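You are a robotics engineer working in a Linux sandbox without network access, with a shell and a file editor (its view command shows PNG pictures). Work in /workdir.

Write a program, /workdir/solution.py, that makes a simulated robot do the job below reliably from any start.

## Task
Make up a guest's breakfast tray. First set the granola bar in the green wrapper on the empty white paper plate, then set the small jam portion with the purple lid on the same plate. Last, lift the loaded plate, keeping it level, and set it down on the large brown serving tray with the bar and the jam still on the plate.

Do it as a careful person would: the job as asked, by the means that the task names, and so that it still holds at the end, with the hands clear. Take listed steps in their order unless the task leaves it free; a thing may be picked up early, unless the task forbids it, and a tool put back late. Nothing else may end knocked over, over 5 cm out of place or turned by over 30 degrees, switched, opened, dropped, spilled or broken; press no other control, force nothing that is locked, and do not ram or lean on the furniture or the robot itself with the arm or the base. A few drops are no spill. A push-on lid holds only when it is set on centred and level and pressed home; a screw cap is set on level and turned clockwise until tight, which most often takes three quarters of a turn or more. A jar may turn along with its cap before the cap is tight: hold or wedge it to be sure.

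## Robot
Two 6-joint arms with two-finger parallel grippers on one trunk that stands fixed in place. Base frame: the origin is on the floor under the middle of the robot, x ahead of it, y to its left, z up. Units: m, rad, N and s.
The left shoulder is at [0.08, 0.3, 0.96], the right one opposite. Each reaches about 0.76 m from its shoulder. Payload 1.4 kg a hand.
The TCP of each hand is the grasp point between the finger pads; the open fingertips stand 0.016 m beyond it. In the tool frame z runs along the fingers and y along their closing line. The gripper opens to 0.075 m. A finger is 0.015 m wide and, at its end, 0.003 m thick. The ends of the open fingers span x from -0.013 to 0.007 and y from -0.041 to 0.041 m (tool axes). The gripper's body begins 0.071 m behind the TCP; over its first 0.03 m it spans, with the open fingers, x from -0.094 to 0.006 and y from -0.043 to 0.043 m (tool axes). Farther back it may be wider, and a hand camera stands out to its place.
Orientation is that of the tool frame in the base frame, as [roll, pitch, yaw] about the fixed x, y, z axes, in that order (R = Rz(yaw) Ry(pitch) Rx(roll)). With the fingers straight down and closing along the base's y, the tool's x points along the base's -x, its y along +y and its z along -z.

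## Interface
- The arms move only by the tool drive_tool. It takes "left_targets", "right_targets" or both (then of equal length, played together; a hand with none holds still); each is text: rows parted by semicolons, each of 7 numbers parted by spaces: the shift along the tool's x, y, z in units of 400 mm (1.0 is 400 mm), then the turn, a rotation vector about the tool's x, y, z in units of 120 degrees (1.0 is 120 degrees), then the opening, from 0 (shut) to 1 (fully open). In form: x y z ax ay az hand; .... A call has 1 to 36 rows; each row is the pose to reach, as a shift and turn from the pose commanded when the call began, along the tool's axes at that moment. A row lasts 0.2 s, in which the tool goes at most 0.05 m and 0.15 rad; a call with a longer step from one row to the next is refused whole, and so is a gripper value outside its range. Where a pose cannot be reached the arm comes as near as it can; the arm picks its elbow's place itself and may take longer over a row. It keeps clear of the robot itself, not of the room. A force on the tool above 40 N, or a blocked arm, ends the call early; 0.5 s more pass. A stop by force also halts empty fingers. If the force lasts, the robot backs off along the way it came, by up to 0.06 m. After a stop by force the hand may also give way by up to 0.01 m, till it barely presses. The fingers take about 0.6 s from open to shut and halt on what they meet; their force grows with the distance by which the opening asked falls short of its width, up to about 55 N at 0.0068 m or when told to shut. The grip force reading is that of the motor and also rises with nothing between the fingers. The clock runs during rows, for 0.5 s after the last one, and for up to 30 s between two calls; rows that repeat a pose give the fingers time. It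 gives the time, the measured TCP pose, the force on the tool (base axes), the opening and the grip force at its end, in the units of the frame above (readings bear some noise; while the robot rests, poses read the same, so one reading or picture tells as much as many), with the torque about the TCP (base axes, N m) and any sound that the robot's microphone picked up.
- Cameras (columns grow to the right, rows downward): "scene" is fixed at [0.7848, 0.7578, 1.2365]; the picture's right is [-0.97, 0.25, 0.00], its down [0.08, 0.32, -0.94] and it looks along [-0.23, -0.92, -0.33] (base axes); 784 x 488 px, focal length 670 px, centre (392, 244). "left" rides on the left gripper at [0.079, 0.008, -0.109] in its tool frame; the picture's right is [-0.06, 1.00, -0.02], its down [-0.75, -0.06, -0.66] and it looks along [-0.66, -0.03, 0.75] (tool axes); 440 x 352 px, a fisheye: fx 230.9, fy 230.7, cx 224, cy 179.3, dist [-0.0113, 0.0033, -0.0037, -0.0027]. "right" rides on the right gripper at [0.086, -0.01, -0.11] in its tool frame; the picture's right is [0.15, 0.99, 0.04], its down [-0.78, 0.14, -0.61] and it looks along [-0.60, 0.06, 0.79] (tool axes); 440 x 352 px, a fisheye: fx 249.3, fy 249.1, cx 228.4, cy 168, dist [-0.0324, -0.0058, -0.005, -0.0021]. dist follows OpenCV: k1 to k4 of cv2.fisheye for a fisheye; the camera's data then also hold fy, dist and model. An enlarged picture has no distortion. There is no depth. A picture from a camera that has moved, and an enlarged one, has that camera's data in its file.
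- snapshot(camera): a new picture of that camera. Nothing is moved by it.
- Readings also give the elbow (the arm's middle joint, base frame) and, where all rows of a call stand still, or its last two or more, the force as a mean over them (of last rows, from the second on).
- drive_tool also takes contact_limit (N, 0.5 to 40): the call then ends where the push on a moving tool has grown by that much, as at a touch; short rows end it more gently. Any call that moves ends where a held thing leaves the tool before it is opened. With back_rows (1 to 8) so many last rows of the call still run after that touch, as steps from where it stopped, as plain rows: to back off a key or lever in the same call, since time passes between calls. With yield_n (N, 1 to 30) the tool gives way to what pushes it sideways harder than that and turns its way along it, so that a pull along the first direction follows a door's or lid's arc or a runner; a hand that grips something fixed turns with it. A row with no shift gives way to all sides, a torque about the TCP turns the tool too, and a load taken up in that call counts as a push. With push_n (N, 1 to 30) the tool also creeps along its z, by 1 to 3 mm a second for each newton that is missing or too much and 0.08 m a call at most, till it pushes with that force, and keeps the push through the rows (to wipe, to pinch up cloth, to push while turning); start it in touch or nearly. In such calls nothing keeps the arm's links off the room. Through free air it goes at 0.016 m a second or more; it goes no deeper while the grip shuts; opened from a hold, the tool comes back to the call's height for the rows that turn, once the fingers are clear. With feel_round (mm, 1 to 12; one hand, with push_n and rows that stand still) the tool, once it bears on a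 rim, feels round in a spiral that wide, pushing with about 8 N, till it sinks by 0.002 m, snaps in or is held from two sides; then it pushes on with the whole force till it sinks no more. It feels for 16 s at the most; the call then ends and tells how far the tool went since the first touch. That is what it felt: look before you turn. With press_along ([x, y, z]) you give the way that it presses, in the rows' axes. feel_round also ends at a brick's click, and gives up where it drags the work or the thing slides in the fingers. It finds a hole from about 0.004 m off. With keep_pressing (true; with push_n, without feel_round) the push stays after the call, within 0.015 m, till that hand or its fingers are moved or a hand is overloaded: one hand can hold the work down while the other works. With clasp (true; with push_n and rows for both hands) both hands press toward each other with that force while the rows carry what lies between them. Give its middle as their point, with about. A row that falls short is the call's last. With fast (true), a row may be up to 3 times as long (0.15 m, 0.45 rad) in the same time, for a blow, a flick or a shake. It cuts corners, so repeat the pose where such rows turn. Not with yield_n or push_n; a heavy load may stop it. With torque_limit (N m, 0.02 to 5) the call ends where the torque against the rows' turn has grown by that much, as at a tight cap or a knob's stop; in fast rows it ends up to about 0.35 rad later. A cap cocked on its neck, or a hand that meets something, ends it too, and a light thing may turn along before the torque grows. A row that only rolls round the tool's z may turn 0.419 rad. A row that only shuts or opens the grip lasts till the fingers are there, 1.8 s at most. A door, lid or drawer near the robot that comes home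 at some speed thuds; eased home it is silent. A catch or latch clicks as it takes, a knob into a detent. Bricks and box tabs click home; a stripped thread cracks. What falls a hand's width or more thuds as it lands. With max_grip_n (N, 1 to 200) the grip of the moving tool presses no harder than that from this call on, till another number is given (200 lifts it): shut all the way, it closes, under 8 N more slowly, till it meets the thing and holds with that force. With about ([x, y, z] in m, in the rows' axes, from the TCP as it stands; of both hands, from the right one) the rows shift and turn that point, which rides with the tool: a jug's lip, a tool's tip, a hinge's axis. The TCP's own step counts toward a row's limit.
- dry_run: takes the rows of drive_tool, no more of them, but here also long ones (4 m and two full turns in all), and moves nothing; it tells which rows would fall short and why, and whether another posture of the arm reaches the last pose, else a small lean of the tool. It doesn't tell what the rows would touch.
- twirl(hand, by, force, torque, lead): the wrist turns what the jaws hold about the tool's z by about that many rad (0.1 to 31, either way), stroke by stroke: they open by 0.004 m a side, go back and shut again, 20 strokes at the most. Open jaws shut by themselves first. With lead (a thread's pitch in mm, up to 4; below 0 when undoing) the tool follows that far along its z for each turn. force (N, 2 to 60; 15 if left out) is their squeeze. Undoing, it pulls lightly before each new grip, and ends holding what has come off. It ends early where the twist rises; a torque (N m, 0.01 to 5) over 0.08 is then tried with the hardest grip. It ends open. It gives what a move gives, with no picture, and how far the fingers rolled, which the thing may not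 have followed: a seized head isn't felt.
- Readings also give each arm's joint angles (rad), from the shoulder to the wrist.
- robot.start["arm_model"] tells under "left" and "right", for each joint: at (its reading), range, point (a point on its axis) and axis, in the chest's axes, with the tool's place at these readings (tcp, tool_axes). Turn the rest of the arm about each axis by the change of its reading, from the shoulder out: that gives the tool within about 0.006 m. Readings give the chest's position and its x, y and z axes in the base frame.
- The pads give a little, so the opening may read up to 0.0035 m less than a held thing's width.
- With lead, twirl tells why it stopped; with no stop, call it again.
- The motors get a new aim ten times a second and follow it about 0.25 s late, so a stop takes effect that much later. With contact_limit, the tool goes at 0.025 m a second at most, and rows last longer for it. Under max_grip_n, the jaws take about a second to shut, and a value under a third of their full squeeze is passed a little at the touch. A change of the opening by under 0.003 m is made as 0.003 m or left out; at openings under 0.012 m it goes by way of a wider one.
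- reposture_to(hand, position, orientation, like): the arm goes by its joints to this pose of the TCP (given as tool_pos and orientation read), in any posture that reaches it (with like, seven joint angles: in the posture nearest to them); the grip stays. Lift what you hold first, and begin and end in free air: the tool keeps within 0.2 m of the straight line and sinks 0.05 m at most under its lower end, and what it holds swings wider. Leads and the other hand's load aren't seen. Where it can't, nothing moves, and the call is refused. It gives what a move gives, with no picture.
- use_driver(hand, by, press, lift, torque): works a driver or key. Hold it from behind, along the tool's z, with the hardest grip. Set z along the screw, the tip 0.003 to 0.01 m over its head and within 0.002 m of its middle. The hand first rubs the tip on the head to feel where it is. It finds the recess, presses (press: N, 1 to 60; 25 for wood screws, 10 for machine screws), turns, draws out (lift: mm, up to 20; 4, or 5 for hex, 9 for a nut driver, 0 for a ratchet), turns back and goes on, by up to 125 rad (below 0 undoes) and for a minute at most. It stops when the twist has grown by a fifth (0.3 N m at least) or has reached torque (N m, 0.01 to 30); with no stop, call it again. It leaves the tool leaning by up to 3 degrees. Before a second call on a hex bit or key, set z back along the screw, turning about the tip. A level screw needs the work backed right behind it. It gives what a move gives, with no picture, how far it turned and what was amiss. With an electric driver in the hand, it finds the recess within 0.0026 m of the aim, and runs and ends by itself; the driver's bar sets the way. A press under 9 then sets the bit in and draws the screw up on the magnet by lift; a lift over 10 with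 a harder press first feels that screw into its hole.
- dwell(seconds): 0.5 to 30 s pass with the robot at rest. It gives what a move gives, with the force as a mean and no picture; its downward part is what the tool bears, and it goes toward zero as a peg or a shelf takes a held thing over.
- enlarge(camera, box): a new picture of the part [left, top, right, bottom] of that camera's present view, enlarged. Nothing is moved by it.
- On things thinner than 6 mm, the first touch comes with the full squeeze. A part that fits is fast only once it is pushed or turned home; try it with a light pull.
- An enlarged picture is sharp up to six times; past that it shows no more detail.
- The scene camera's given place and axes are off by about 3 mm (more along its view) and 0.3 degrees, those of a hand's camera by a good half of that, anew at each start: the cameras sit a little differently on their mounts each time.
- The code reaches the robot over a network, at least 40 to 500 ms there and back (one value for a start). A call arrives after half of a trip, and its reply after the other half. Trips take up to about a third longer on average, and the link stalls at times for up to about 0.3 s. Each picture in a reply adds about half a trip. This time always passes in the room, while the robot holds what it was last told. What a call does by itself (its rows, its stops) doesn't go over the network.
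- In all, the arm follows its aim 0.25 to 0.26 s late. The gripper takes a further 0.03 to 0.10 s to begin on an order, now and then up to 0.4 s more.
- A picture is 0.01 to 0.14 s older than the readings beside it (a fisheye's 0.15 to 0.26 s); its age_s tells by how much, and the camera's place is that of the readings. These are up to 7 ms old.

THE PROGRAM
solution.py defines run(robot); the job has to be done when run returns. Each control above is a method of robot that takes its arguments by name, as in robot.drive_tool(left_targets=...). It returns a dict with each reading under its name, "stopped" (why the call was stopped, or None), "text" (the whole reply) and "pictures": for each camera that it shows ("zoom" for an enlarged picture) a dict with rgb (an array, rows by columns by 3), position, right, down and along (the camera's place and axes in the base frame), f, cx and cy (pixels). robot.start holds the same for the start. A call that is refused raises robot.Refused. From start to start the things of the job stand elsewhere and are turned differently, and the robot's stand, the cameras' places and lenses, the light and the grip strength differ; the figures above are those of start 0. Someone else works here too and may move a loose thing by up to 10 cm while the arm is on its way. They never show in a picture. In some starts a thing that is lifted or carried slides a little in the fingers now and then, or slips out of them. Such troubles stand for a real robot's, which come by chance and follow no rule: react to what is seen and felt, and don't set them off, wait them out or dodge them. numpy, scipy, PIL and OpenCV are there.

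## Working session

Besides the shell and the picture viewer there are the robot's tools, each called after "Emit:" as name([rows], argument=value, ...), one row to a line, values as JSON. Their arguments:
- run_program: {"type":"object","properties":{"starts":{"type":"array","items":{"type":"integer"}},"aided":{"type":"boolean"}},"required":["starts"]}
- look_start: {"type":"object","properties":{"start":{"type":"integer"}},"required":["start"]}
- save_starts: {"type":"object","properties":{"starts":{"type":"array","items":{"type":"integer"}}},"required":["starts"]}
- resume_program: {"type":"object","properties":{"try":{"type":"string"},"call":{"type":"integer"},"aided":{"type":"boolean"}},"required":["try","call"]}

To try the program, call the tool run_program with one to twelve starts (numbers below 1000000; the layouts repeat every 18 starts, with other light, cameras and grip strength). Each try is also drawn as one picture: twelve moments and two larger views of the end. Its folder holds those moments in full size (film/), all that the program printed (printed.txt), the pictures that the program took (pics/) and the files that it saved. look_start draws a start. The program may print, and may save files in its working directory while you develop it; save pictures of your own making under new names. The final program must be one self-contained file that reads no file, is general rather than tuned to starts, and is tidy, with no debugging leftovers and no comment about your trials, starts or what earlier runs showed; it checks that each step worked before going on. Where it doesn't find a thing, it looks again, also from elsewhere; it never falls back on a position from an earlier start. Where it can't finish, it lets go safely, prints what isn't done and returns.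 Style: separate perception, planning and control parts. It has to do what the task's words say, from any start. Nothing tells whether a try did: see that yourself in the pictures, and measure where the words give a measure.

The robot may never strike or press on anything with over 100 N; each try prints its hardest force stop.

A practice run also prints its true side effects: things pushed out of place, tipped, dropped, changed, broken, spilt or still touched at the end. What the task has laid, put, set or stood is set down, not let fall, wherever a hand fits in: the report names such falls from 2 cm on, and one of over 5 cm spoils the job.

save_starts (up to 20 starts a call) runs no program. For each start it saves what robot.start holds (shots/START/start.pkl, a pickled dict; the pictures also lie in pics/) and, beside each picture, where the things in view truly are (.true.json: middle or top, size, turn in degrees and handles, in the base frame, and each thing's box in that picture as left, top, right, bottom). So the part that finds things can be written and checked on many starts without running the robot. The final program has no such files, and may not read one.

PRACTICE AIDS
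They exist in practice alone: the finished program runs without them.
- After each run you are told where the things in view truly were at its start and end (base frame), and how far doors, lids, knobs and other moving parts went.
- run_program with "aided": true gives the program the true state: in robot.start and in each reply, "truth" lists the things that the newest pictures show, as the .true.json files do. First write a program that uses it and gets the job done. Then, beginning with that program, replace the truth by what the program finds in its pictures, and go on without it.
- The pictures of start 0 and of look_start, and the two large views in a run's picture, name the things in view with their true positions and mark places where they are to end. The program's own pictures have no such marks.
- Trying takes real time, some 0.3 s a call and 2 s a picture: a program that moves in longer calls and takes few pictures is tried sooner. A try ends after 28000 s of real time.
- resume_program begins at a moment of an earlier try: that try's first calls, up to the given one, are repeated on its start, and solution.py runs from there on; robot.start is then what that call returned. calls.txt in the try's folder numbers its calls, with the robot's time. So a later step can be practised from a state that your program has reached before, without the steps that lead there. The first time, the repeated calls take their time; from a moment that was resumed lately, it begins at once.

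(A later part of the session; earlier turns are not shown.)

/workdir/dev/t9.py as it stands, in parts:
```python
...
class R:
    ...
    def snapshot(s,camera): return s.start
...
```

View /workdir/runs/083_start307/film.png

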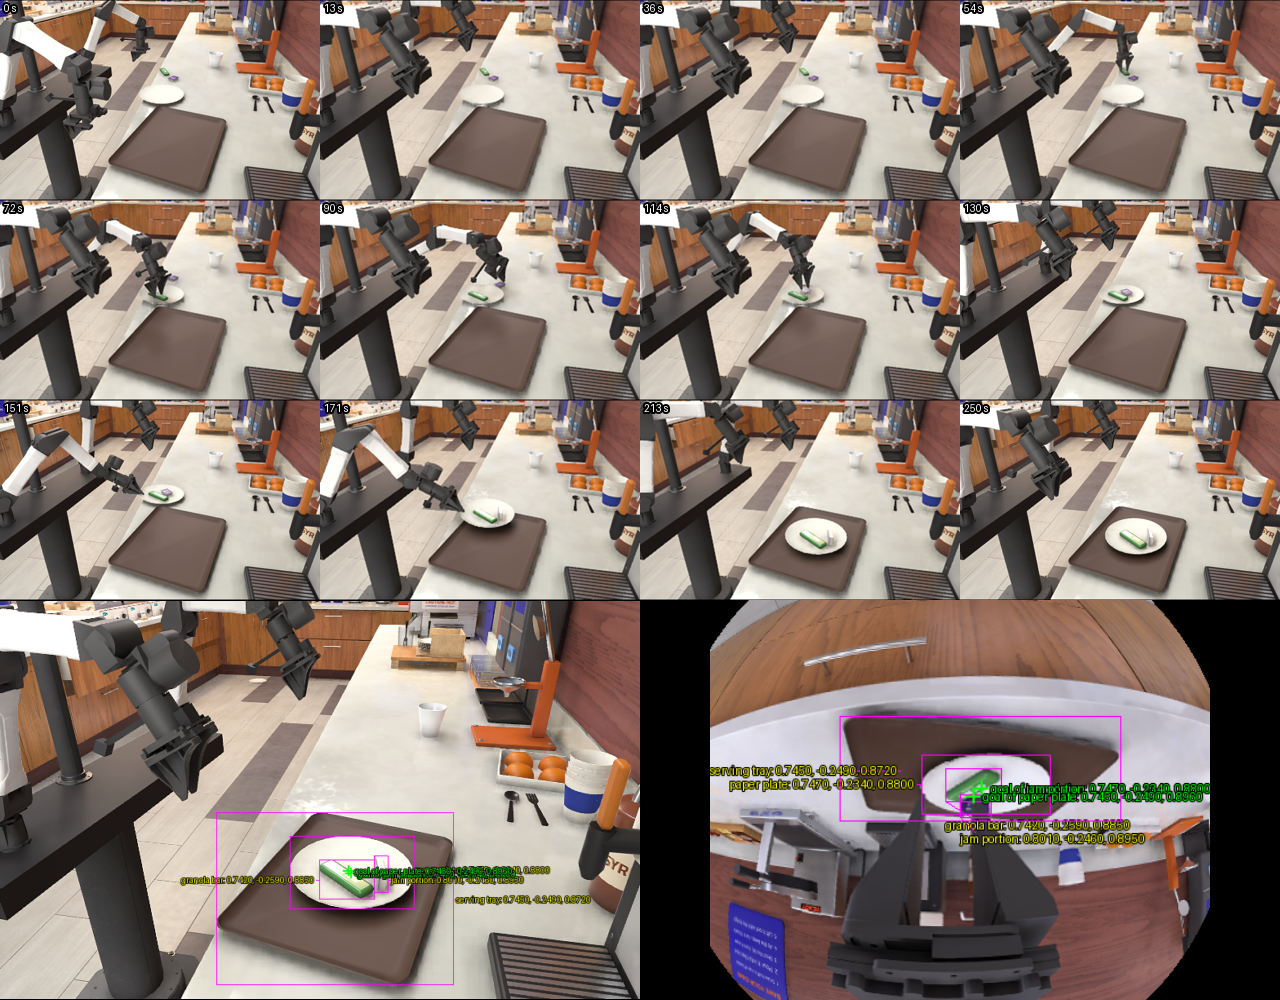

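View /workdir/runs/083_start310/film.png

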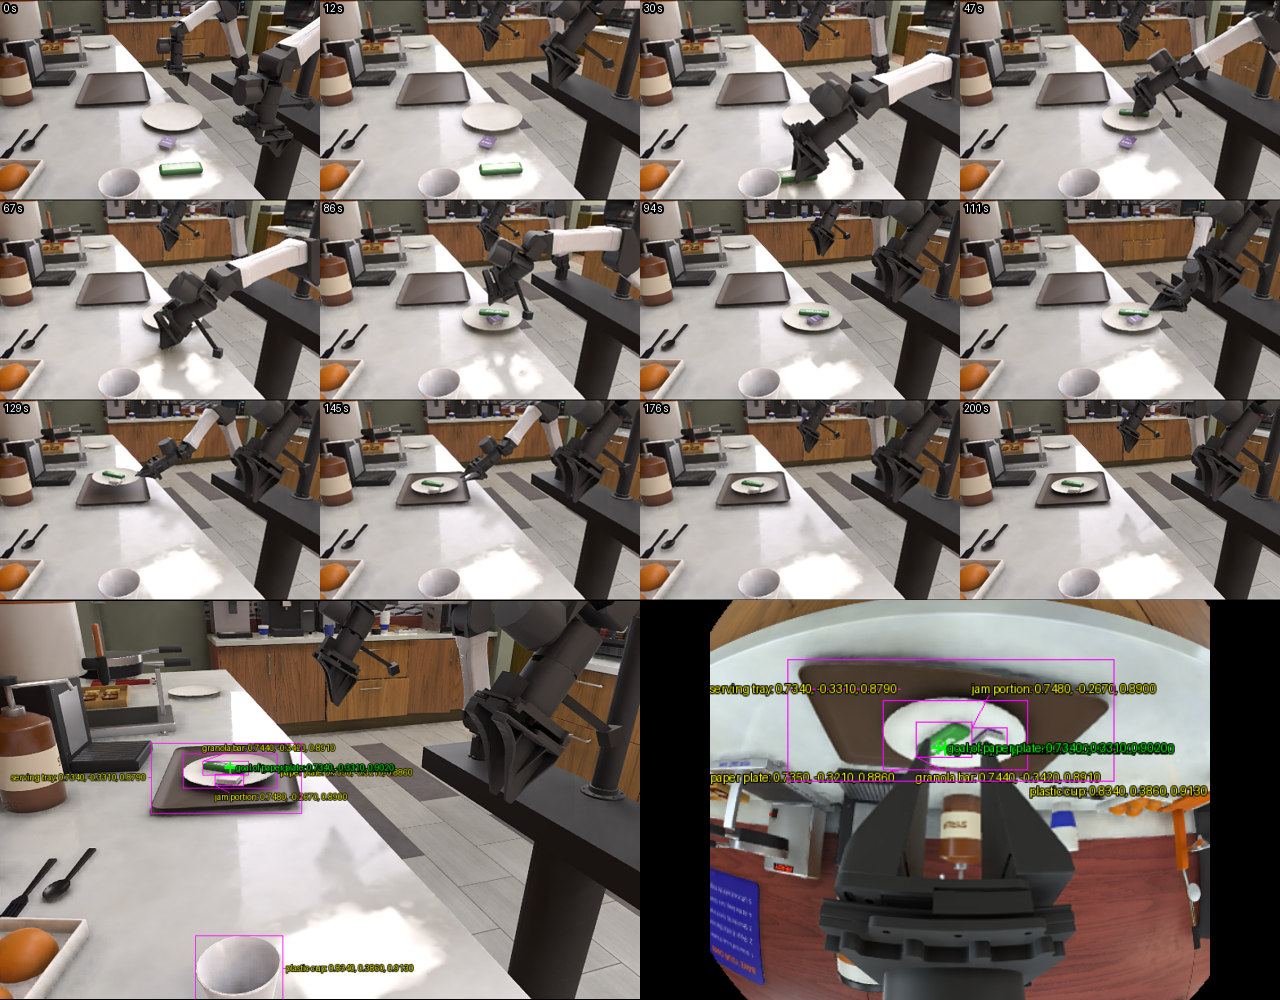

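```bash
cd /workdir && python3 - <<'E'
import cv2,numpy as np
def crop(f,c,h=70):
    im=cv2.imread(f); x,y=c
    return cv2.resize(im[y-h:y+h,x-int(h*1.4):x+int(h*1.4)],(490,350),interpolation=cv2.INTER_CUBIC)
def full(f): return cv2.resize(cv2.imread(f),(490,350))
a='runs/083_start307/pics/'; b='runs/083_start310/pics/'
r1=[crop(a+'111_scene.png',(400,240)),crop(a+'126_scene.png',(400,240)),crop(a+'133_scene.png',(400,240))]
r2=[crop(b+'090_scene.png',(420,280)),crop(b+'108_scene.png',(420,280)),crop(b+'122_scene.png',(290,190))]
r3=[full(a+'132_right.png'),full(a+'143_right.png'),full(b+'121_right.png')]
cv2.imwrite('dev/m1.png',np.vstack([np.hstack(r) for r in (r1,r2,r3)]))
E
ls runs/083_start307; cat dev/x15.py; cat dev/x14.py; cat dev/x13.py; cat dev/pl.py
```

```text
calls.txt
film
film.png
pics
printed.txt
solution.py


LOG = []
CYCLES = 14


def closeup(*a, **k):
    pass


def rig(self, arm):
    rnd = np.random.default_rng(1 + int(self.robot.start["left_tool_pos"][0] * 1e4))
    grip = self.face_plate(arm)
    DEBUG["save"] = False
    truth = lambda r: {t["name"]: t for t in r.get("truth") or []}
    T = truth(self.robot.snapshot(camera="scene"))
    plate = self.world.plate
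    offset, home = plate.place[:2] - T["paper plate"]["centre"][:2], plate.place.copy()
    self.world.bar.state = self.world.jam.state = None
    for k in range(CYCLES):
        c = np.array(T["paper plate"]["centre"])
        if any(n not in T or span(np.array(T[n]["centre"]) - c) > .085 for n in ("granola bar", "jam portion")):
            break
        plate.state[:2] = c[:2] + offset
        grip = arm.plan.rim_grip(grip[0].R)
        self.pinch_rim(arm, *grip)
        source, inward = arm.pose, grip[1]
        held = arm.pose.inverse() @ plate.pose
        up = source.dipped(-LOADED_DROOP, source.p).shifted(.047 * UP)
        side = np.cross(UP, inward)
        back = (home - plate.place) * [1, 1, 0] - .006 * inward
        W = [(arm.width, arm.squeeze)]
        for y in (0, .06, .12, .06, 1e-9):
            f = arm.squeeze
            arm.move(up.shifted(y * side + bool(y) * back), STEADY if y else GENTLE)
            W.append((arm.width, arm.squeeze))
            if not arm.width > PINCHED_RIM:
                break
            if arm.squeeze < .65 * f:
                arm.firm_up()
        r = self.robot.snapshot(camera=arm.side)
        LOG.append(dict(pic=r["pictures"][arm.side], truth=truth(r), hand=(arm.reading.p, arm.reading.R), held=(held.p, held.R),
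                        error=arm.eye.error.copy(), W=W, width=arm.width, counter=self.world.counter))
        pickle.dump(LOG, open("log.pkl", "wb"))
        arm.move(source.shifted(back - 0.001 * UP), GENTLE)
        self.draw_out(arm)
        T = truth(self.robot.snapshot(camera="scene"))
    raise Unfinished("rig")


Job.serve = rig


LOG = []
# name, bite, lower, sink, height, limit
MODES = [("b20", .020, 0, .005, .033, 7), ("b30", .030, .003, .006, .033, 7), ("b30high", .030, .003, .006, .07, 7), ("b30open", .030, .003, .006, .033, None)]
CYCLES = 32


def closeup(*a, **k):
    pass


def note(job, arm, k, mode, tag, look=True):
    r = job.robot.snapshot(camera="scene") if look else {}
    LOG.append(dict(k=k, mode=mode, tag=tag, p=arm.reading.p, R=arm.reading.R, w=arm.width, f=arm.squeeze,
                    truth={t["name"]: t for t in r.get("truth") or []}))
    if tag == "free":
        pickle.dump(LOG, open("log.pkl", "wb"))
    return LOG[-1]["truth"]


def rig(self, arm):
    global RIM_BITE
    rnd = np.random.default_rng(int(self.robot.start["left_tool_pos"][0] * 1e4))
    order = np.concatenate([rnd.permutation(len(MODES)) for _ in range(CYCLES)])
    grip = self.face_plate(arm)
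    DEBUG["save"] = False
    T = note(self, arm, -1, "", "free")
    plate = self.world.plate
    offset, home = plate.place[:2] - T["paper plate"]["centre"][:2], plate.place.copy()
    self.world.bar.state = self.world.jam.state = None
    for k in range(CYCLES):
        mode, RIM_BITE, lower, sink, height, limit = MODES[order[k]]
        c = np.array(T["paper plate"]["centre"])
        if any(n not in T or span(np.array(T[n]["centre"]) - c) > .085 for n in ("granola bar", "jam portion")):
            break
        plate.state[:2] = c[:2] + offset
        grip = arm.plan.rim_grip(grip[0].R)
        Z_ = turn(rnd.uniform(-8, 8) * DEG * UP)
        pose, inward = Pose(plate.place + Z_ @ (grip[0].p - plate.place) - lower * UP, Z_ @ grip[0].R), Z_ @ grip[1]
        arm.move(pose.shifted((lower + 0.002) * UP - (RIM_BITE + .008) * inward), GENTLE, RIM_OPENING)
        arm.settle(pose.shifted((lower + 0.001) * UP - (RIM_BITE + .006) * inward), 0.002)
        arm.drive(arm.command.shifted(pose.p - arm.pose.p - 0.003 * UP), GENTLE)
        for opening in (0.018, 0.011, 0.007, 0.0035) if limit else (0.018, 0.0114, 0.0082, 0.005, 0.0018):
            too_high = arm.pose.p[2] - (pose.p[2] - sink)
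            arm.drive(arm.command.shifted(-0.6 * too_high * UP), GENTLE, opening, max_grip_n=limit or 200)
        if limit:
            arm.grip(0, limit)
            arm.firm_up()
        source = arm.pose
        note(self, arm, k, mode, "shut")
        up = source.dipped(-LOADED_DROOP, source.p).shifted((height + .014) * UP)
        side = np.cross(UP, inward)
        back = (home - plate.place) * [1, 1, 0] - .006 * inward
        for y in (0, .06, .12, .06, 1e-9):
            f = arm.squeeze
            arm.move(up.shifted(y * side + bool(y) * back), STEADY if y else GENTLE * (height + .014) / .047)
            note(self, arm, k, mode, "go", False)
            if not arm.width > PINCHED_RIM:
                break
            if limit and arm.squeeze < .65 * f:
                arm.firm_up()
        note(self, arm, k, mode, "end")
        arm.move(source.shifted(back - 0.001 * UP), GENTLE)
        self.draw_out(arm)
        T = note(self, arm, k, mode, "free")
    raise Unfinished("rig")


Job.serve = rig


LOG = []
CYCLES = 10


def closeup(*a, **k):
    pass


def rig(self, arm):
    global RIM_BITE, PINCH_SINK
    RIM_BITE, PINCH_SINK = .031, .008
    robot = self.robot
    grip = self.face_plate(arm)
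    DEBUG["save"] = False
    truth = lambda c="scene": {t["name"]: t for t in robot.snapshot(camera=c).get("truth") or []}
    T = truth()
    plate = self.world.plate
    offset, home = plate.place[:2] - T["paper plate"]["centre"][:2], plate.place.copy()
    self.world.bar.state = self.world.jam.state = None
    for k in range(CYCLES):
        plate.state[:2] = np.array(T["paper plate"]["centre"])[:2] + offset
        grip = arm.plan.rim_grip(grip[0].R)
        self.pinch_rim(arm, grip[0].shifted(-.003 * UP), grip[1])
        source = arm.pose
        line = [f"cycle {k} shut {arm.width * 1e3:.1f}/{arm.squeeze:.0f}"]
        up = source.dipped(-LOADED_DROOP, source.p).shifted(.048 * UP)
        side = np.cross(UP, grip[1])
        back = (home - plate.place) * [1, 1, 0] - .006 * grip[1]
        for y, n in ((0, 12), (.05, 6), (.1, 4)):
            arm.move(up.shifted(y * side), .03)
            line.append(f"| {arm.width * 1e3:.1f}/{arm.squeeze:.0f}")
            last = None
            for j in range(n):
                P = truth(arm.side)["paper plate"]
                now = f"d{span(np.array(P['centre']) - arm.pose.p) * 1e3:.0f}z{(P['centre'][2] - arm.pose.p[2]) * 1e3:.0f}t{P['tilt']}y{P['yaw']:.0f}"
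                line.append("." if now == last else now)
                last = now
        with open("poll.txt", "a") as f:
            print(*line, file=f)
        arm.move(up.shifted(back), STEADY)
        arm.move(source.shifted(back + 0.004 * UP), GENTLE)
        arm.move(source.shifted(back - 0.002 * UP), GENTLE)
        self.draw_out(arm)
        T = truth()
    raise Unfinished("rig")


Job.serve = rig
import re,sys,numpy as np
for d in sys.argv[1:]:
    out=[];last=None;g=''
    for l in open(d+'/notes.txt'):
        m=re.match(r'r t ([\d.]+) .* w ([\d.]+) ([\d.]+)',l)
        if m: g=f"w{float(m[2])*1e3:.1f}f{float(m[3]):.0f}"
        if l.startswith('held shown'): a=l.split();out.append(f"LOOK({float(a[4]):.2f}/{float(a[2]):.2f})")
        m=re.match(r'(?:TRUTH \d\d(in|shut|up|over|landed|out)|WATCH part ([\d.]+)) ',l)
        if m:
            o={a:(np.array(eval(b)),float(c),float(t)) for a,b,c,t in re.findall(r'\| (\w+) (\[.*?\]) y(-?\d+) t(\d+)',l)}
            if 'plat' not in o: continue
            if m[1]=='in': z0=o['plat'][0][2]
            hop=''
            if all(k in o for k in('bar','port')):
                y=np.radians(o['plat'][1]);R=np.array([[np.cos(y),np.sin(y)],[-np.sin(y),np.cos(y)]])
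                now=np.array([R@(o[k][0]-o['plat'][0])[:2] for k in('bar','port')])
                if last is not None and np.linalg.norm(now-last,axis=1).max()>.004: hop=' HOP%d'%(np.linalg.norm(now-last,axis=1).max()*1e3)
                last=now
            out.append(f"{m[1] or m[2][:3]}:t{o['plat'][2]:.0f} h{(o['plat'][0][2]-z0)*1e3:.0f} {g}{hop}")
    print(d.split('/')[-1],' | '.join(out[1:]),'\n')
```

View /workdir/dev/m1.png

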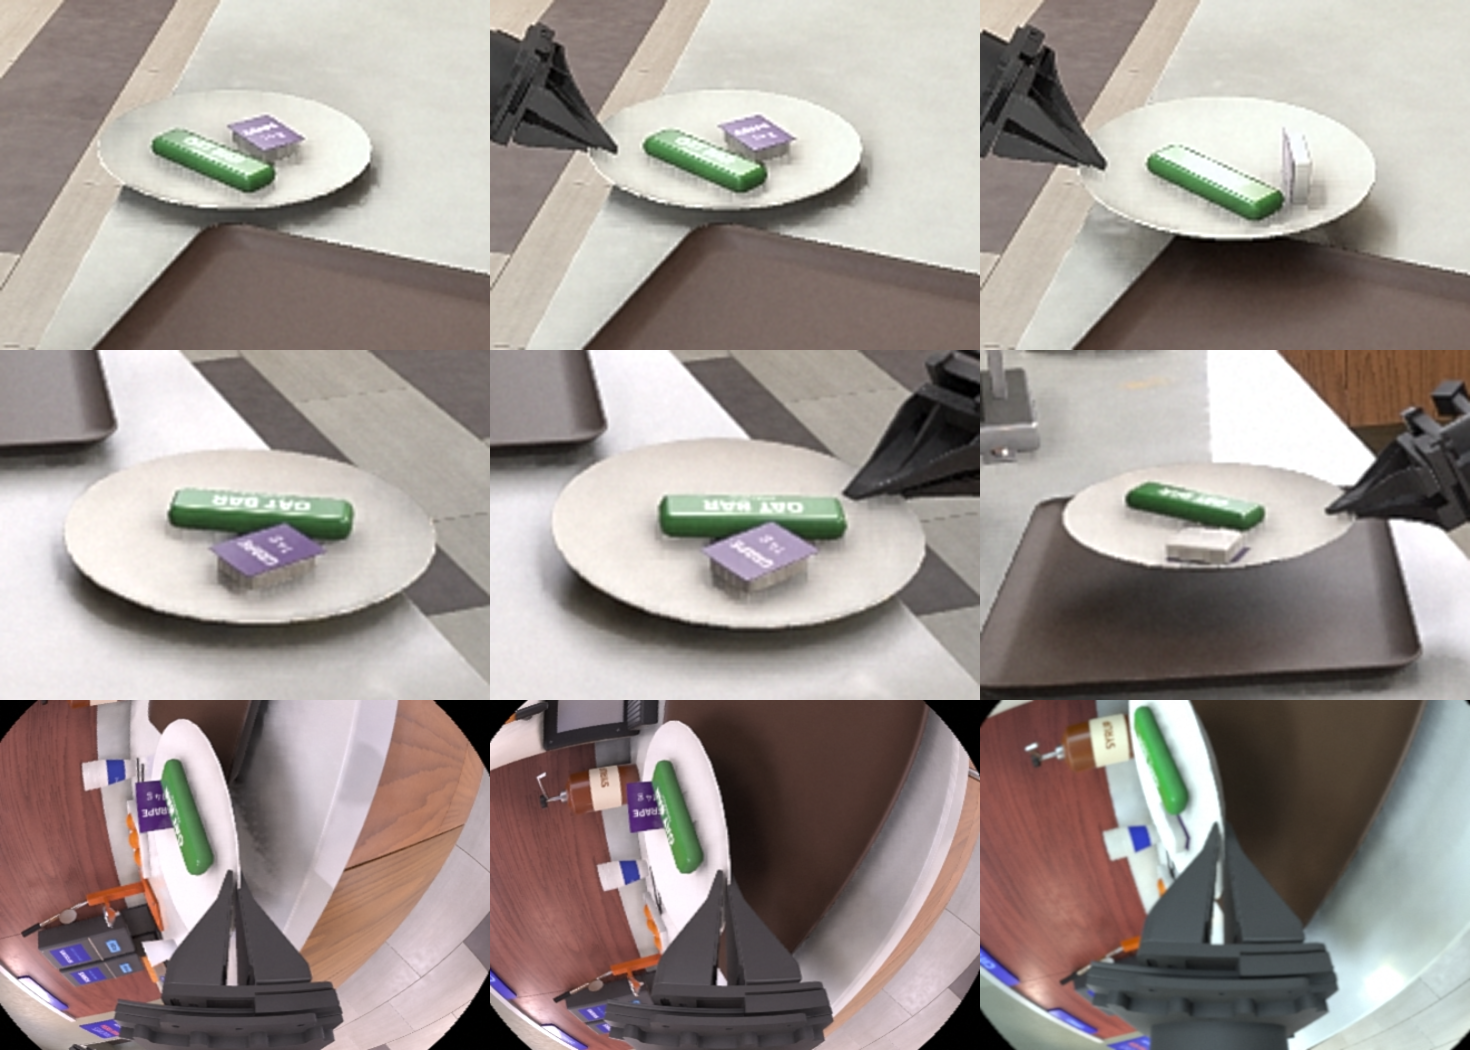

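```bash
cd /workdir && cmp solution.py dev/final_v2.py && echo same; cat > dev/x17.py <<'E'
def run(robot):
    s = robot.start
    print(s["t"], s["right_tool_pos"], s["right_orientation"], "w", s["right_gripper_width"], s["right_finger_force"], s["right_force"], s["stopped"])
    print([l for l in s["text"].split("\n") if not l.startswith(("left", "right", "chest"))])
    for t in robot.snapshot(camera="scene").get("truth") or []:
        if t["name"] in ("granola bar", "paper plate", "jam portion"):
            print(t["name"], t["centre"], "yaw", t["yaw"], "tilt", t["tilt"], t["foot_top_z"])
E
cp dev/x17.py solution.py
```

```text
same
```

Emit:
resume_program(try="083_start307", call=102, aided=true)

```text
start 307: the program ran to its end; ended at 151 s after 1 calls; force stops 0; side effects: bench plate is still touched; picture: runs/084_start307/film.png
truly, at the start (base frame, m): granola bar middle [0.531, 0.408, 0.871], turned -58.0 degrees; paper plate middle [0.603, 0.091, 0.872], turned 1.0 degrees; jam portion middle [0.61, 0.313, 0.87], turned 151.0 degrees; serving tray middle [0.745, -0.249, 0.872], turned -97.0 degrees
truly, at the end (base frame, m): granola bar middle [0.594, 0.066, 0.877], turned -28.0 degrees; paper plate middle [0.604, 0.09, 0.872], turned 1.0 degrees; jam portion middle [0.624, 0.113, 0.876], turned 48.0 degrees; serving tray middle [0.745, -0.249, 0.872], turned -97.0 degrees
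truly, parts that move: crockery cupboard door turns from 0 (shut) to 100 (open) degrees: 0 at the start, 0 to 0 on the way, 0 at the end
151.1 [0.5098, 0.0641, 0.8814] [-2.056, 0.01, -1.295] w 0.0023 8.3 [-2.3, -1.6, 0.2] None
['t: 151.1']
granola bar [0.594, 0.066, 0.877] yaw -28.0 tilt 0 [0.869, 0.885]
paper plate [0.604, 0.09, 0.872] yaw 1.0 tilt 0 [0.863, 0.881]
jam portion [0.624, 0.113, 0.876] yaw 48.0 tilt 0 [0.869, 0.884]
```

Emit:
resume_program(try="083_start307", call=105, aided=true)

```text
start 307: the program ran to its end; ended at 158 s after 1 calls; force stops 0; side effects: bench plate is still touched; picture: runs/085_start307/film.png
truly, at the start (base frame, m): granola bar middle [0.531, 0.408, 0.871], turned -58.0 degrees; paper plate middle [0.603, 0.091, 0.872], turned 1.0 degrees; jam portion middle [0.61, 0.313, 0.87], turned 151.0 degrees; serving tray middle [0.745, -0.249, 0.872], turned -97.0 degrees
truly, at the end (base frame, m): granola bar middle [0.59, 0.061, 0.903], turned -28.0 degrees; paper plate middle [0.6, 0.085, 0.897], turned 1.0 degrees; jam portion middle [0.62, 0.108, 0.901], turned 48.0 degrees; serving tray middle [0.745, -0.249, 0.872], turned -97.0 degrees
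158.1 [0.5051, 0.0607, 0.9089] [-2.068, 0.002, -1.292] w 0.0023 7.8 [0.1, 1.1, -2.9] None
['t: 158.1']
granola bar [0.59, 0.061, 0.903] yaw -28.0 tilt 1 [0.894, 0.911]
paper plate [0.6, 0.085, 0.897] yaw 1.0 tilt 1 [0.887, 0.908]
jam portion [0.62, 0.108, 0.901] yaw 48.0 tilt 1 [0.894, 0.908]
```

Emit:
resume_program(try="083_start307", call=106, aided=true)

```text
start 307: the program ran to its end; ended at 159 s after 1 calls; force stops 0; side effects: bench plate is still touched; picture: runs/086_start307/film.png
truly, at the start (base frame, m): granola bar middle [0.531, 0.408, 0.871], turned -58.0 degrees; paper plate middle [0.603, 0.091, 0.872], turned 1.0 degrees; jam portion middle [0.61, 0.313, 0.87], turned 151.0 degrees; serving tray middle [0.745, -0.249, 0.872], turned -97.0 degrees
truly, at the end (base frame, m): granola bar middle [0.607, 0.017, 0.905], turned -29.0 degrees; paper plate middle [0.617, 0.041, 0.9], turned -1.0 degrees; jam portion middle [0.638, 0.063, 0.904], turned 46.0 degrees; serving tray middle [0.745, -0.249, 0.872], turned -97.0 degrees
159.3 [0.5234, 0.0165, 0.9107] [-2.067, 0.002, -1.321] w 0.0023 7.9 [-0.6, 1.9, -0.8] None
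['t: 159.3']
granola bar [0.607, 0.017, 0.905] yaw -29.0 tilt 1 [0.897, 0.914]
paper plate [0.617, 0.041, 0.9] yaw -1.0 tilt 1 [0.89, 0.91]
jam portion [0.638, 0.063, 0.904] yaw 46.0 tilt 1 [0.896, 0.911]
```

Emit:
resume_program(try="083_start307", call=107, aided=true)

```text
start 307: the program ran to its end; ended at 161 s after 1 calls; force stops 0; side effects: bench plate is still touched; picture: runs/087_start307/film.png
truly, at the start (base frame, m): granola bar middle [0.531, 0.408, 0.871], turned -58.0 degrees; paper plate middle [0.603, 0.091, 0.872], turned 1.0 degrees; jam portion middle [0.61, 0.313, 0.87], turned 151.0 degrees; serving tray middle [0.745, -0.249, 0.872], turned -97.0 degrees
truly, at the end (base frame, m): granola bar middle [0.625, -0.029, 0.906], turned -31.0 degrees; paper plate middle [0.637, -0.005, 0.901], turned -2.0 degrees; jam portion middle [0.658, 0.016, 0.905], turned 45.0 degrees; serving tray middle [0.745, -0.249, 0.872], turned -97.0 degrees
160.5 [0.542, -0.0268, 0.9119] [-2.07, 0.003, -1.349] w 0.0023 7.9 [2.9, 4.4, -2.0] None
['t: 160.5']
granola bar [0.625, -0.029, 0.907] yaw -31.0 tilt 1 [0.898, 0.915]
paper plate [0.637, -0.005, 0.901] yaw -2.0 tilt 1 [0.891, 0.912]
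jam portion [0.658, 0.016, 0.905] yaw 45.0 tilt 1 [0.897, 0.913]
```

```bash
cd /workdir && cp dev/final_v2.py solution.py; ls runs/*/log.pkl | cut -d/ -f2 | tr '\n' ' '; echo; ls runs/*/poll.txt; cat runs/*/poll.txt | cut -c1-260 | head -24; cat dev/an14.py; cat dev/an12.py | head -60
```

```text
005_start0 006_start1 006_start11 006_start13 006_start14 006_start2 006_start24 006_start33 006_start4 074_start128 074_start129 074_start130 074_start216 074_start38 074_start43 075_start130 075_start43 076_start123 076_start128 076_start129 076_start130 076_start137 076_start140 076_start149 076_start216 076_start28 076_start38 076_start40 076_start43 079_start123 079_start128 079_start129 079_start130 079_start137 079_start140 079_start149 079_start216 079_start28 079_start38 079_start40 079_start43 080_start128 080_start130 080_start137 080_start140 080_start216 080_start28 080_start38 080_start40 
runs/078_start140/poll.txt
runs/078_start149/poll.txt
runs/078_start40/poll.txt
cycle 0 shut 3.6/10 | 3.6/10 d96z-6t1y-107 . . . . . . . . . . . | 3.6/9 d96z-3t2y-106 . . . . . | 3.6/10 d97z-4t2y-106 . . .
cycle 1 shut 3.6/7 | 3.6/8 d99z-9t1y-106 . d99z-9t1y-107 . . . . . . . . . | 3.6/8 d100z-7t1y-106 . . . . . | 3.6/8 d100z-7t1y-106 . . .
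cycle 2 shut 2.9/10 | 2.9/10 d101z-8t2y-111 d101z-9t2y-111 . . . . . . . . . . | 2.9/10 d103z-6t2y-111 . . . . . | 2.9/10 d102z-7t2y-111 . . .
cycle 3 shut 2.1/9 | 2.1/8 d99z-9t3y-114 . . . . . . . . . . . | 2.1/8 d100z-5t3y-113 . . . . . | 2.1/9 d101z-5t3y-113 . . .
cycle 4 shut 2.1/10 | 2.1/10 d100z-9t2y-116 . . . . . . . . . . . | 2.1/9 d102z-6t2y-116 . . . . . | 2.1/10 d102z-7t2y-116 . . .
cycle 5 shut 6.3/8 | 2.1/10 d100z-13t2y-116 . . . . . . . . . . . | 2.1/9 d103z-7t2y-116 . . . . . | 2.1/9 d103z-7t2y-116 . . .
cycle 6 shut 2.1/10 | 2.1/10 d100z-6t2y-118 . . . . . . . . . . . | 2.1/10 d101z-5t3y-118 . . . . . | 2.1/10 d101z-4t3y-118 . . .
cycle 7 shut 2.1/9 | 2.1/10 d100z-7t1y-120 . . . . . . . . . . . | 2.1/10 d102z-5t3y-120 . . . . . | 1.5/47 d105z-9t2y-116 d104z-9t2y-116 . .
cycle 8 shut 2.1/10 | 2.1/10 d102z-8t1y-119 . . . . . . . . d102z-9t1y-119 . . | 2.1/10 d103z-6t2y-119 . . . . . | 2.1/10 d104z-7t3y-119 . . .
cycle 9 shut 2.1/10 | 2.1/10 d98z-5t2y-120 . . . . . . . . . . . | 1.9/26 d103z-6t3y-117 . . . . . | 1.7/26 d104z-5t3y-117 . . .
cycle 0 shut 2.8/9 | 2.8/9 d90z-10t4y-11 . . . . . . . . . . . | 2.8/9 d91z-11t4y-11 . . . . . | 2.8/9 d91z-13t4y-11 . . .
cycle 1 shut 2.4/8 | 2.4/8 d93z-12t5y-8 . . . . . . . . . . . | 2.4/8 d93z-11t5y-7 . . . . . | 2.4/8 d93z-13t5y-7 . . .
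cycle 2 shut 2.1/9 | 2.1/10 d92z-11t4y-5 . . . . . . . . . . . | 2.1/9 d92z-11t3y-4 . . . d91z-11t3y-4 . | 2.1/10 d92z-12t3y-4 . . .
cycle 3 shut 2.1/9 | 2.1/10 d91z-12t3y-3 . . . . . . . . . . . | 2.1/10 d91z-10t2y-2 . . . . . | 2.1/9 d91z-13t2y-2 . . .
cycle 4 shut 2.1/10 | 2.1/10 d91z-12t2y-1 . . . . . . . . . . . | 2.1/10 d91z-11t2y-1 . . . . . | 2.1/10 d91z-13t2y-1 . . .
cycle 5 shut 2.1/10 | 2.1/11 d91z-12t2y-1 . . . . . . . . . . . | 2.1/10 d91z-10t2y0 . . . . . | 2.1/10 d92z-12t1y0 . . .
cycle 6 shut 2.1/10 | 2.1/10 d90z-12t2y0 . . . . . . . . . . . | 2.1/9 d90z-10t1y1 . . . . . | 2.1/10 d91z-13t1y1 . . .
cycle 7 shut 2.1/9 | 2.1/9 d91z-10t1y-1 . . . . . . . . . . . | 2.1/10 d91z-11t1y0 . . . . . | 2.1/9 d91z-12t1y0 . . .
cycle 8 shut 2.1/9 | 2.1/10 d91z-18t5y-1 d88z-29t13y-2 d92z-9t2y-2 d91z-10t2y-2 . . . . . . . . | 2.1/8 d92z-11t2y-2 . . . . . | 2.1/9 d92z-13t2y-2 d92z-14t2y-2 . .
cycle 9 shut 2.1/10 | 2.1/10 d90z-12t2y-1 . . . . . . . . . . . | 2.1/10 d91z-11t2y-1 . . . . . | 2.1/9 d91z-13t2y-1 . . .
cycle 0 shut 3.6/9 | 3.6/10 d89z-3t2y-11 . . . . . . . . . . . | 3.6/10 d90z-1t2y-11 . . . . . | 3.6/10 d90z-2t2y-10 . . .
cycle 1 shut 3.4/8 | 3.6/10 d91z-4t1y-11 . . . . . . . . . . . | 3.6/8 d92z-3t1y-10 . . . . . | 3.6/8 d92z-5t1y-10 . . .
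cycle 2 shut 3.4/8 | 3.6/8 d92z-5t2y-9 . . . . . . . . . . . | 3.6/8 d93z-4t2y-8 . . . . . | 3.6/8 d94z-5t2y-8 . . .
cycle 3 shut 3.4/8 | 3.2/7 d92z-6t4y-5 . . . . . . . . . . . | 3.1/5 d92z-4t4y-5 d92z-5t4y-5 . . . . | 3.1/6 d93z-6t4y-5 . . .
import pickle,sys,numpy as np
from collections import defaultdict
S=defaultdict(list)
def food(T):
    P=T['paper plate'];c=np.array(P['centre']);y=np.radians(P['yaw'])
    R=np.array([[np.cos(y),np.sin(y)],[-np.sin(y),np.cos(y)]])
    return (np.array([R@(np.array(T[k]['centre'])-c)[:2] if k in T else [.5]*2 for k in('granola bar','jam portion')]),
            np.array([T[k]['tilt'] if k in T else 0 for k in('granola bar','jam portion')]))
def change(A,B):
    (a,ta),(b,tb)=food(A['truth']),food(B['truth'])
    return np.linalg.norm(b-a,axis=1).max()*1e3,''.join(n for n,x in zip('BJ',np.abs(tb-ta)>50) if x)+'X'*int(np.linalg.norm(b,axis=1).max()>.09)
for d in sys.argv[1:]:
    if d[0]=='-': continue
    try: L=pickle.load(open(d+'/log.pkl','rb'))
    except Exception as e: print(d,e); continue
    before=L[0]
    for k in range(L[-1]['k']+1):
        C=[e for e in L if e['k']==k];tags={e['tag']:e for e in C}
        if 'free' not in tags: break
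        dist=[np.linalg.norm((np.array(tags[t]['truth']['paper plate']['centre'])-tags[t]['p'])[:2])*1e3 for t in('shut','end')]
        tilt=[tags[t]['truth']['paper plate']['tilt'] for t in('shut','end')]
        h0,f0=change(before,tags['shut']);h1,f1=change(tags['shut'],tags['end']);h2,f2=change(tags['end'],tags['free'])
        W=np.array([[e['w']*1e3,e['f']] for e in C if e['tag'] in('shut','go')])
        event=np.ptp(W[:,0])>.45 or np.ptp(W[:,1])>2.5 or h1>6 or dist[1]-dist[0]>4
        S[C[0]['mode']].append(dict(event=event,h0=h0,h1=h1,h2=h2,f0=f0,f1=f1,f2=f2,t0=tilt[0],t=tilt[1],d=dist[0],w=W[0,0]))
        if '-a' in sys.argv or (max(h0,h1,h2)>20 or f0 or f1 or f2) and '-q' not in sys.argv:
            print(d.split('start')[-1],k,C[0]['mode'],f"d{dist[0]:.0f}>{dist[1]:.0f} t{tilt[0]}>{tilt[1]} hop {h0:.0f}{f0}/{h1:.0f}{f1}/{h2:.0f}{f2}",' '.join(f"{w:.1f}/{f:.0f}" for w,f in W))
        before=tags['free']
for m,v in sorted(S.items()):
    g=lambda k,vv=v:np.array([x[k] for x in vv]);ev=[x for x in v if x['event']]
    print(m,'cycles',len(v),'events',len(ev),'d',np.percentile(g('d'),[5,50,95]).round(),'shut tilt',np.percentile(g('t0'),[50,95,100]),'end tilt',np.percentile(g('t'),[50,75,90,100]),'n>=9:',(g('t')>=9).sum())
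    for n,k in(('shut',0),('carry',1),('down',2)):
        print('   ',n,'hops',sorted(int(x) for x in g(f'h{k}') if x>8),'flips',[x for x in map(str,g(f'f{k}')) if x])
import pickle,sys,numpy as np
from collections import defaultdict
S=defaultdict(list)
def food(T):
    P=T['paper plate'];c=np.array(P['centre']);y=np.radians(P['yaw'])
    R=np.array([[np.cos(y),np.sin(y)],[-np.sin(y),np.cos(y)]])
    return (np.array([R@(np.array(T[k]['centre'])-c)[:2] if k in T else [.5]*2 for k in('granola bar','jam portion')]),
            np.array([T[k]['tilt'] if k in T else 0 for k in('granola bar','jam portion')]))
for d in sys.argv[1:]:
    if d[0]=='-': continue
    try: L=pickle.load(open(d+'/log.pkl','rb'))
    except Exception as e: print(d,e); continue
    before=L[0]
    for k in range(L[-1]['k']+1):
        C=[e for e in L if e['k']==k];tags={e['tag']:e for e in C}
        if 'free' not in tags: break
        end=tags['end'];P=end['truth']['paper plate']
        (a,ta),(b,tb),(c,tc)=food(before['truth']),food(end['truth']),food(tags['free']['truth'])
        hop=np.linalg.norm(b-a,axis=1)*1e3
        flip=''.join(n for n,x in zip('BJ',np.abs(tc-ta)>50) if x)+'X'*int(np.linalg.norm(c,axis=1).max()>.09)
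        dist=np.linalg.norm((np.array(P['centre'])-end['p'])[:2])*1e3
        u=(np.array(P['centre'])-end['p'])[:2];u/=np.linalg.norm(u)
        al=[round(1e3*(np.array(before['truth'][n]['centre'])-before['truth']['paper plate']['centre'])[:2]@u) for n in('granola bar','jam portion')]
        W=np.array([[e['w']*1e3,e['f']] for e in C if e['tag'] in('shut','go')])
        event=np.ptp(W[:,0])>.45 or np.ptp(W[:,1])>2.2 or hop.max()>9
        S[C[0]['mode']].append((event,hop.max(),flip,P['tilt'],dist,W[0,0]))
        if '-a' in sys.argv or (event and '-q' not in sys.argv):
            print(d.split('start')[-1],k,C[0]['mode'],f"d{dist:.0f} t{P['tilt']} al{al} hop{hop[0]:.0f}/{hop[1]:.0f}{flip}",' '.join(f"{w:.1f}/{f:.0f}" for w,f in W))
        before=tags['free']
for m,v in sorted(S.items()):
    ev=[x for x in v if x[0]];calm=[x for x in v if not x[0]]
    print(m,'cycles',len(v),'events',len(ev),'hops',sorted(int(x[1]) for x in ev),'flips',[x[2] for x in v if x[2]],'tilts',sorted(x[3] for x in ev),
          '| calm d %.0f+-%.0f'%(np.mean([x[4] for x in calm]),np.std([x[4] for x in calm])),'tilt %.1f max %d'%(np.mean([x[3] for x in calm]),max(x[3] for x in calm)),'w %.1f'%np.mean([x[5] for x in calm]))
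```

```bash
cd /workdir && cmp solution.py dev/final_v2.py && echo "solution = final_v2"; cd dev; python3 an14.py ../runs/079_* | cut -c1-220; grep -n "^MODES" -A2 x12.py x11.py x10.py; python3 an12.py -q ../runs/076_* | cut -c1-300
```

```text
solution = final_v2
123 2 b30 d84>102 t0>1 hop 1/55BJ/1 18.4/8 1.8/48 2.1/7 2.1/7 2.1/7 2.1/7
123 3 b30high d97>119 t0>0 hop 3/38J/1 22.5/6 7.4/0 0.0/0
123 6 b30open d89>89 t4>5 hop 29/1/10 2.1/19 2.1/19 2.1/19 2.1/19 2.1/19 2.1/19
123 7 b30 d92>97 t2>5 hop 14/58J/1 3.0/8 3.0/7 3.0/7 7.4/4 3.0/6 3.0/6
123 9 b30 d93>101 t1>3 hop 3/27J/1 2.3/7 1.6/38 2.1/8 2.1/8 2.1/8 2.1/8
123 10 b30high d92>100 t0>21 hop 0/33/5 3.0/8 0.5/50
123 11 b20 d96>95 t4>6 hop 24/0/13 2.3/8 2.3/9 2.3/9 2.3/9 2.3/9 2.3/9
123 12 b20 d101>110 t3>15 hop 9/66/3 2.5/8 2.3/9 3.0/6 3.0/6 2.8/5 2.8/5
123 14 b30high d87>116 t1>0 hop 5/29/0 3.5/8 3.5/8 3.7/8 0.0/2
123 20 b30high d89>90 t3>5 hop 30X/1X/10 2.3/7 2.3/9 2.3/8 2.3/8 2.3/8 2.3/8
128 3 b30high d90>108 t0>0 hop 1/38/47 3.0/9 0.4/0
128 4 b30high d94>95 t13>2 hop 51J/9/2 7.4/9 1.9/34 1.9/35 1.9/35 1.9/34 1.9/35
128 8 b30high d93>97 t1>1 hop 47/1/1 2.2/9 2.2/9 2.2/9 2.2/9 2.2/9 2.2/9
128 12 b30high d94>99 t15>2 hop 340JX/16X/4X 7.0/10 1.9/9 2.2/8 2.2/9 2.2/9 2.2/8
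129 0 b30open d103>101 t4>2 hop 25/1/1 3.6/5 2.9/7 2.9/8 2.9/8 2.9/8 2.9/8
129 16 b30 d94>102 t2>3 hop 1/41J/16 2.1/10 2.1/9 2.1/9 1.8/30 1.6/30 1.6/29
129 21 b30 d95>105 t3>4 hop 3/19J/3 2.1/8 2.1/8 1.8/8 2.1/9 2.1/9 2.1/9
129 28 b20 d104>109 t3>16 hop 4/52BJX/15 2.1/9 2.1/9 2.1/8 3.1/7 2.6/5 2.6/5
129 29 b30high d95>102 t0>22 hop 2/38BX/31X 2.1/9 1.6/6 0.5/56
130 10 b30 d92>91 t3>5 hop 27/1/1 2.2/8 2.2/8 2.2/8 2.2/8 2.2/8 2.2/8
130 13 b30open d94>97 t2>5 hop 5/948BJX/1X 2.7/6 2.7/6 2.7/6 1.9/51 1.9/51 1.9/51
137 5 b30 d98>103 t1>4 hop 2/37J/2 2.2/8 2.2/7 6.5/4 2.0/11 2.0/10 2.0/11
137 6 b30high d97>105 t0>3 hop 95J/259BJX/4X 2.2/8 2.2/8 2.2/8 2.2/8 2.0/8 2.0/8
140 0 b30 d105>104 t2>1 hop 41/1/2 2.1/9 2.1/9 2.1/9 2.1/9 2.1/10 2.1/9
140 7 b30open d99>100 t2>3 hop 4/210BX/2X 3.6/14 3.4/13 3.4/13 3.2/12 3.2/13 3.2/12
149 0 b30open d94>96 t2>3 hop 3/19J/4 3.2/9 3.2/9 4.2/4 3.2/9 3.2/8 3.2/8
149 13 b30 d94>99 t2>5 hop 6/15BJ/4 2.1/10 2.1/10 1.8/33 1.8/32 1.8/32 1.8/33
149 16 b30high d94>101 t2>6 hop 1/247BX/8X 2.1/9 2.1/14 2.1/9 2.1/10 2.1/9 2.1/9
216 1 b20 d106>109 t2>7 hop 5/130X/4X 2.7/10 2.7/10 1.8/34 3.0/4 2.2/7 2.2/7
28 29 b20 d105>106 t0>11 hop 3/29J/21 2.1/8 2.1/8 1.4/39 2.8/11 2.8/10 2.8/10
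38 8 b30high d96>98 t1>3 hop 1/34/1 3.6/7 3.3/9 3.3/8 3.3/8 3.3/9 3.3/9
38 12 b20 d106>104 t0>12 hop 2/25/1 2.0/9 2.3/11 3.0/10 3.0/4 2.3/7 2.3/6
38 19 b30high d97>104 t1>4 hop 3/278BX/4X 2.0/9 2.0/10 2.0/9 1.7/54 2.0/10 2.0/9
40 22 b30open d94>97 t1>0 hop 1/16J/1 9.7/0 2.3/6 2.3/6 2.3/5 2.3/5 2.3/6
40 26 b20 d103>101 t3>14 hop 2/33J/5 2.0/8 2.2/8 4.0/5 3.4/8 3.1/6 3.1/6
40 29 b30high d95>94 t4>5 hop 22/1/3 2.2/8 2.2/8 2.2/8 2.2/8 2.2/8 2.2/8
43 2 b30 d112>111 t2>2 hop 38/0/1 2.0/10 2.0/10 2.0/10 2.0/9 2.0/9 2.0/9
43 4 b30high d114>112 t0>7 hop 24/2/2 1.9/9 1.9/10 1.9/9 1.9/10 1.9/10 1.9/10
43 6 b30 d110>111 t1>2 hop 9/11J/1 2.0/9 1.4/57 1.9/10 1.9/9 1.9/10 1.9/10
43 7 b30open d125>129 t4>0 hop 33/27/0 1.2/0 1.0/0
43 9 b30high d109>108 t1>27 hop 8/88/9 2.0/9 2.0/9 0.2/29
43 13 b30open d100>101 t2>4 hop 9/18BJ/1 3.2/10 3.2/12 3.2/11 3.2/12 2.7/9 2.7/8
43 14 b30high d110>113 t20>9 hop 74BJ/5/3 4.8/8 0.9/57
43 17 b30open d110>109 t0>1 hop 14J/2/2 10.0/2 2.0/7 2.0/7 2.0/8 2.0/7 2.0/8
43 20 b30 d113>112 t0>2 hop 13J/1/1 2.0/10 1.9/9 1.9/9 1.9/9 1.9/9 1.9/9
43 21 b30high d100>110 t1>4 hop 10/104BJ/7 3.1/10 2.0/19 1.9/19 1.9/19 1.9/20 1.9/19
43 26 b30open d110>110 t2>1 hop 484X/1X/7X 2.0/5 2.0/6 2.0/6 2.0/5 2.0/5 2.0/6
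b20 cycles 60 events 16 d [ 97. 103. 109.] shut tilt [1.   3.05 4.  ] end tilt [ 3.  9. 13. 16.] n>=9: 16
    shut hops [8, 8, 8, 9, 12, 14, 16, 17, 24] flips []
    carry hops [25, 29, 33, 52, 66, 130] flips ['BJX', 'X', 'J', 'J']
    down hops [9, 13, 14, 20] flips ['X']
b30 cycles 56 events 19 d [ 90.  95. 111.] shut tilt [1. 3. 4.] end tilt [2.  4.  4.5 6. ] n>=9: 0
    shut hops [9, 9, 9, 10, 10, 11, 12, 12, 13, 13, 14, 27, 37, 41] flips ['J']
    carry hops [11, 15, 19, 27, 36, 40, 54, 57] flips ['BJ', 'J', 'J', 'J', 'J', 'J', 'BJ', 'J']
    down hops [15] flips []
b30high cycles 61 events 20 d [ 89.  95. 101.] shut tilt [ 1.  4. 20.] end tilt [ 2.  4.  6. 27.] n>=9: 4
    shut hops [8, 8, 8, 10, 10, 13, 14, 22, 24, 30, 46, 51, 73, 95, 340] flips ['X', 'J', 'JX', 'J', 'BJ']
    carry hops [9, 13, 16, 29, 32, 34, 37, 37, 37, 88, 103, 247, 258, 277] flips ['J', 'X', 'X', 'BX', 'BJX', 'BX', 'BX', 'BJ']
    down hops [9, 9, 10, 13, 31, 47] flips ['X', 'X', 'X', 'X', 'X']
b30open cycles 57 events 19 d [ 88.  95. 107.] shut tilt [2. 4. 4.] end tilt [ 2.  4.  5. 12.] n>=9: 3
    shut hops [8, 8, 8, 14, 14, 14, 17, 25, 29, 32, 483] flips ['J', 'X']
    carry hops [9, 11, 14, 15, 17, 18, 26, 210, 948] flips ['BJX', 'BX', 'J', 'J', 'BJ', 'X']
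    down hops [9] flips ['X', 'X', 'X']
x12.py:4:MODES = [("b20", .020, .005), ("b33", .033, .008)]
x12.py-5-CYCLES = 16
x12.py-6-SHOW = False
--
x11.py:4:MODES = [("7N", 7, .033), ("5N", 5, .033), ("open", None, .033), ("55N", 200, .033), ("7Nlow", 7, .014)]
x11.py-5-CYCLES = 10
x11.py-6-
b20 cycles 79 events 31 hops [1, 1, 2, 2, 2, 2, 2, 2, 3, 4, 5, 5, 5, 6, 6, 6, 9, 10, 10, 10, 10, 10, 11, 13, 13, 20, 28, 35, 65, 122, 245] flips ['B', 'BJX', 'J', 'BJX'] tilts [1, 2, 3, 5, 5, 7, 7, 7, 8, 8, 9, 10, 10, 11, 11, 11, 12, 12, 12, 12, 13, 13, 13, 13, 13, 14, 14, 14, 14, 14, 16] | calm d 1
b33 cycles 81 events 25 hops [1, 1, 1, 1, 2, 2, 2, 3, 5, 7, 7, 9, 10, 12, 12, 14, 17, 25, 35, 43, 46, 49, 49, 87, 94] flips ['B', 'BJ', 'J', 'J', 'J', 'B', 'BJ'] tilts [1, 1, 1, 2, 2, 2, 2, 3, 3, 3, 4, 4, 4, 4, 4, 5, 5, 5, 5, 6, 6, 7, 12, 12, 14] | calm d 98+-4 tilt 2.2 max 7 w 2.2
```

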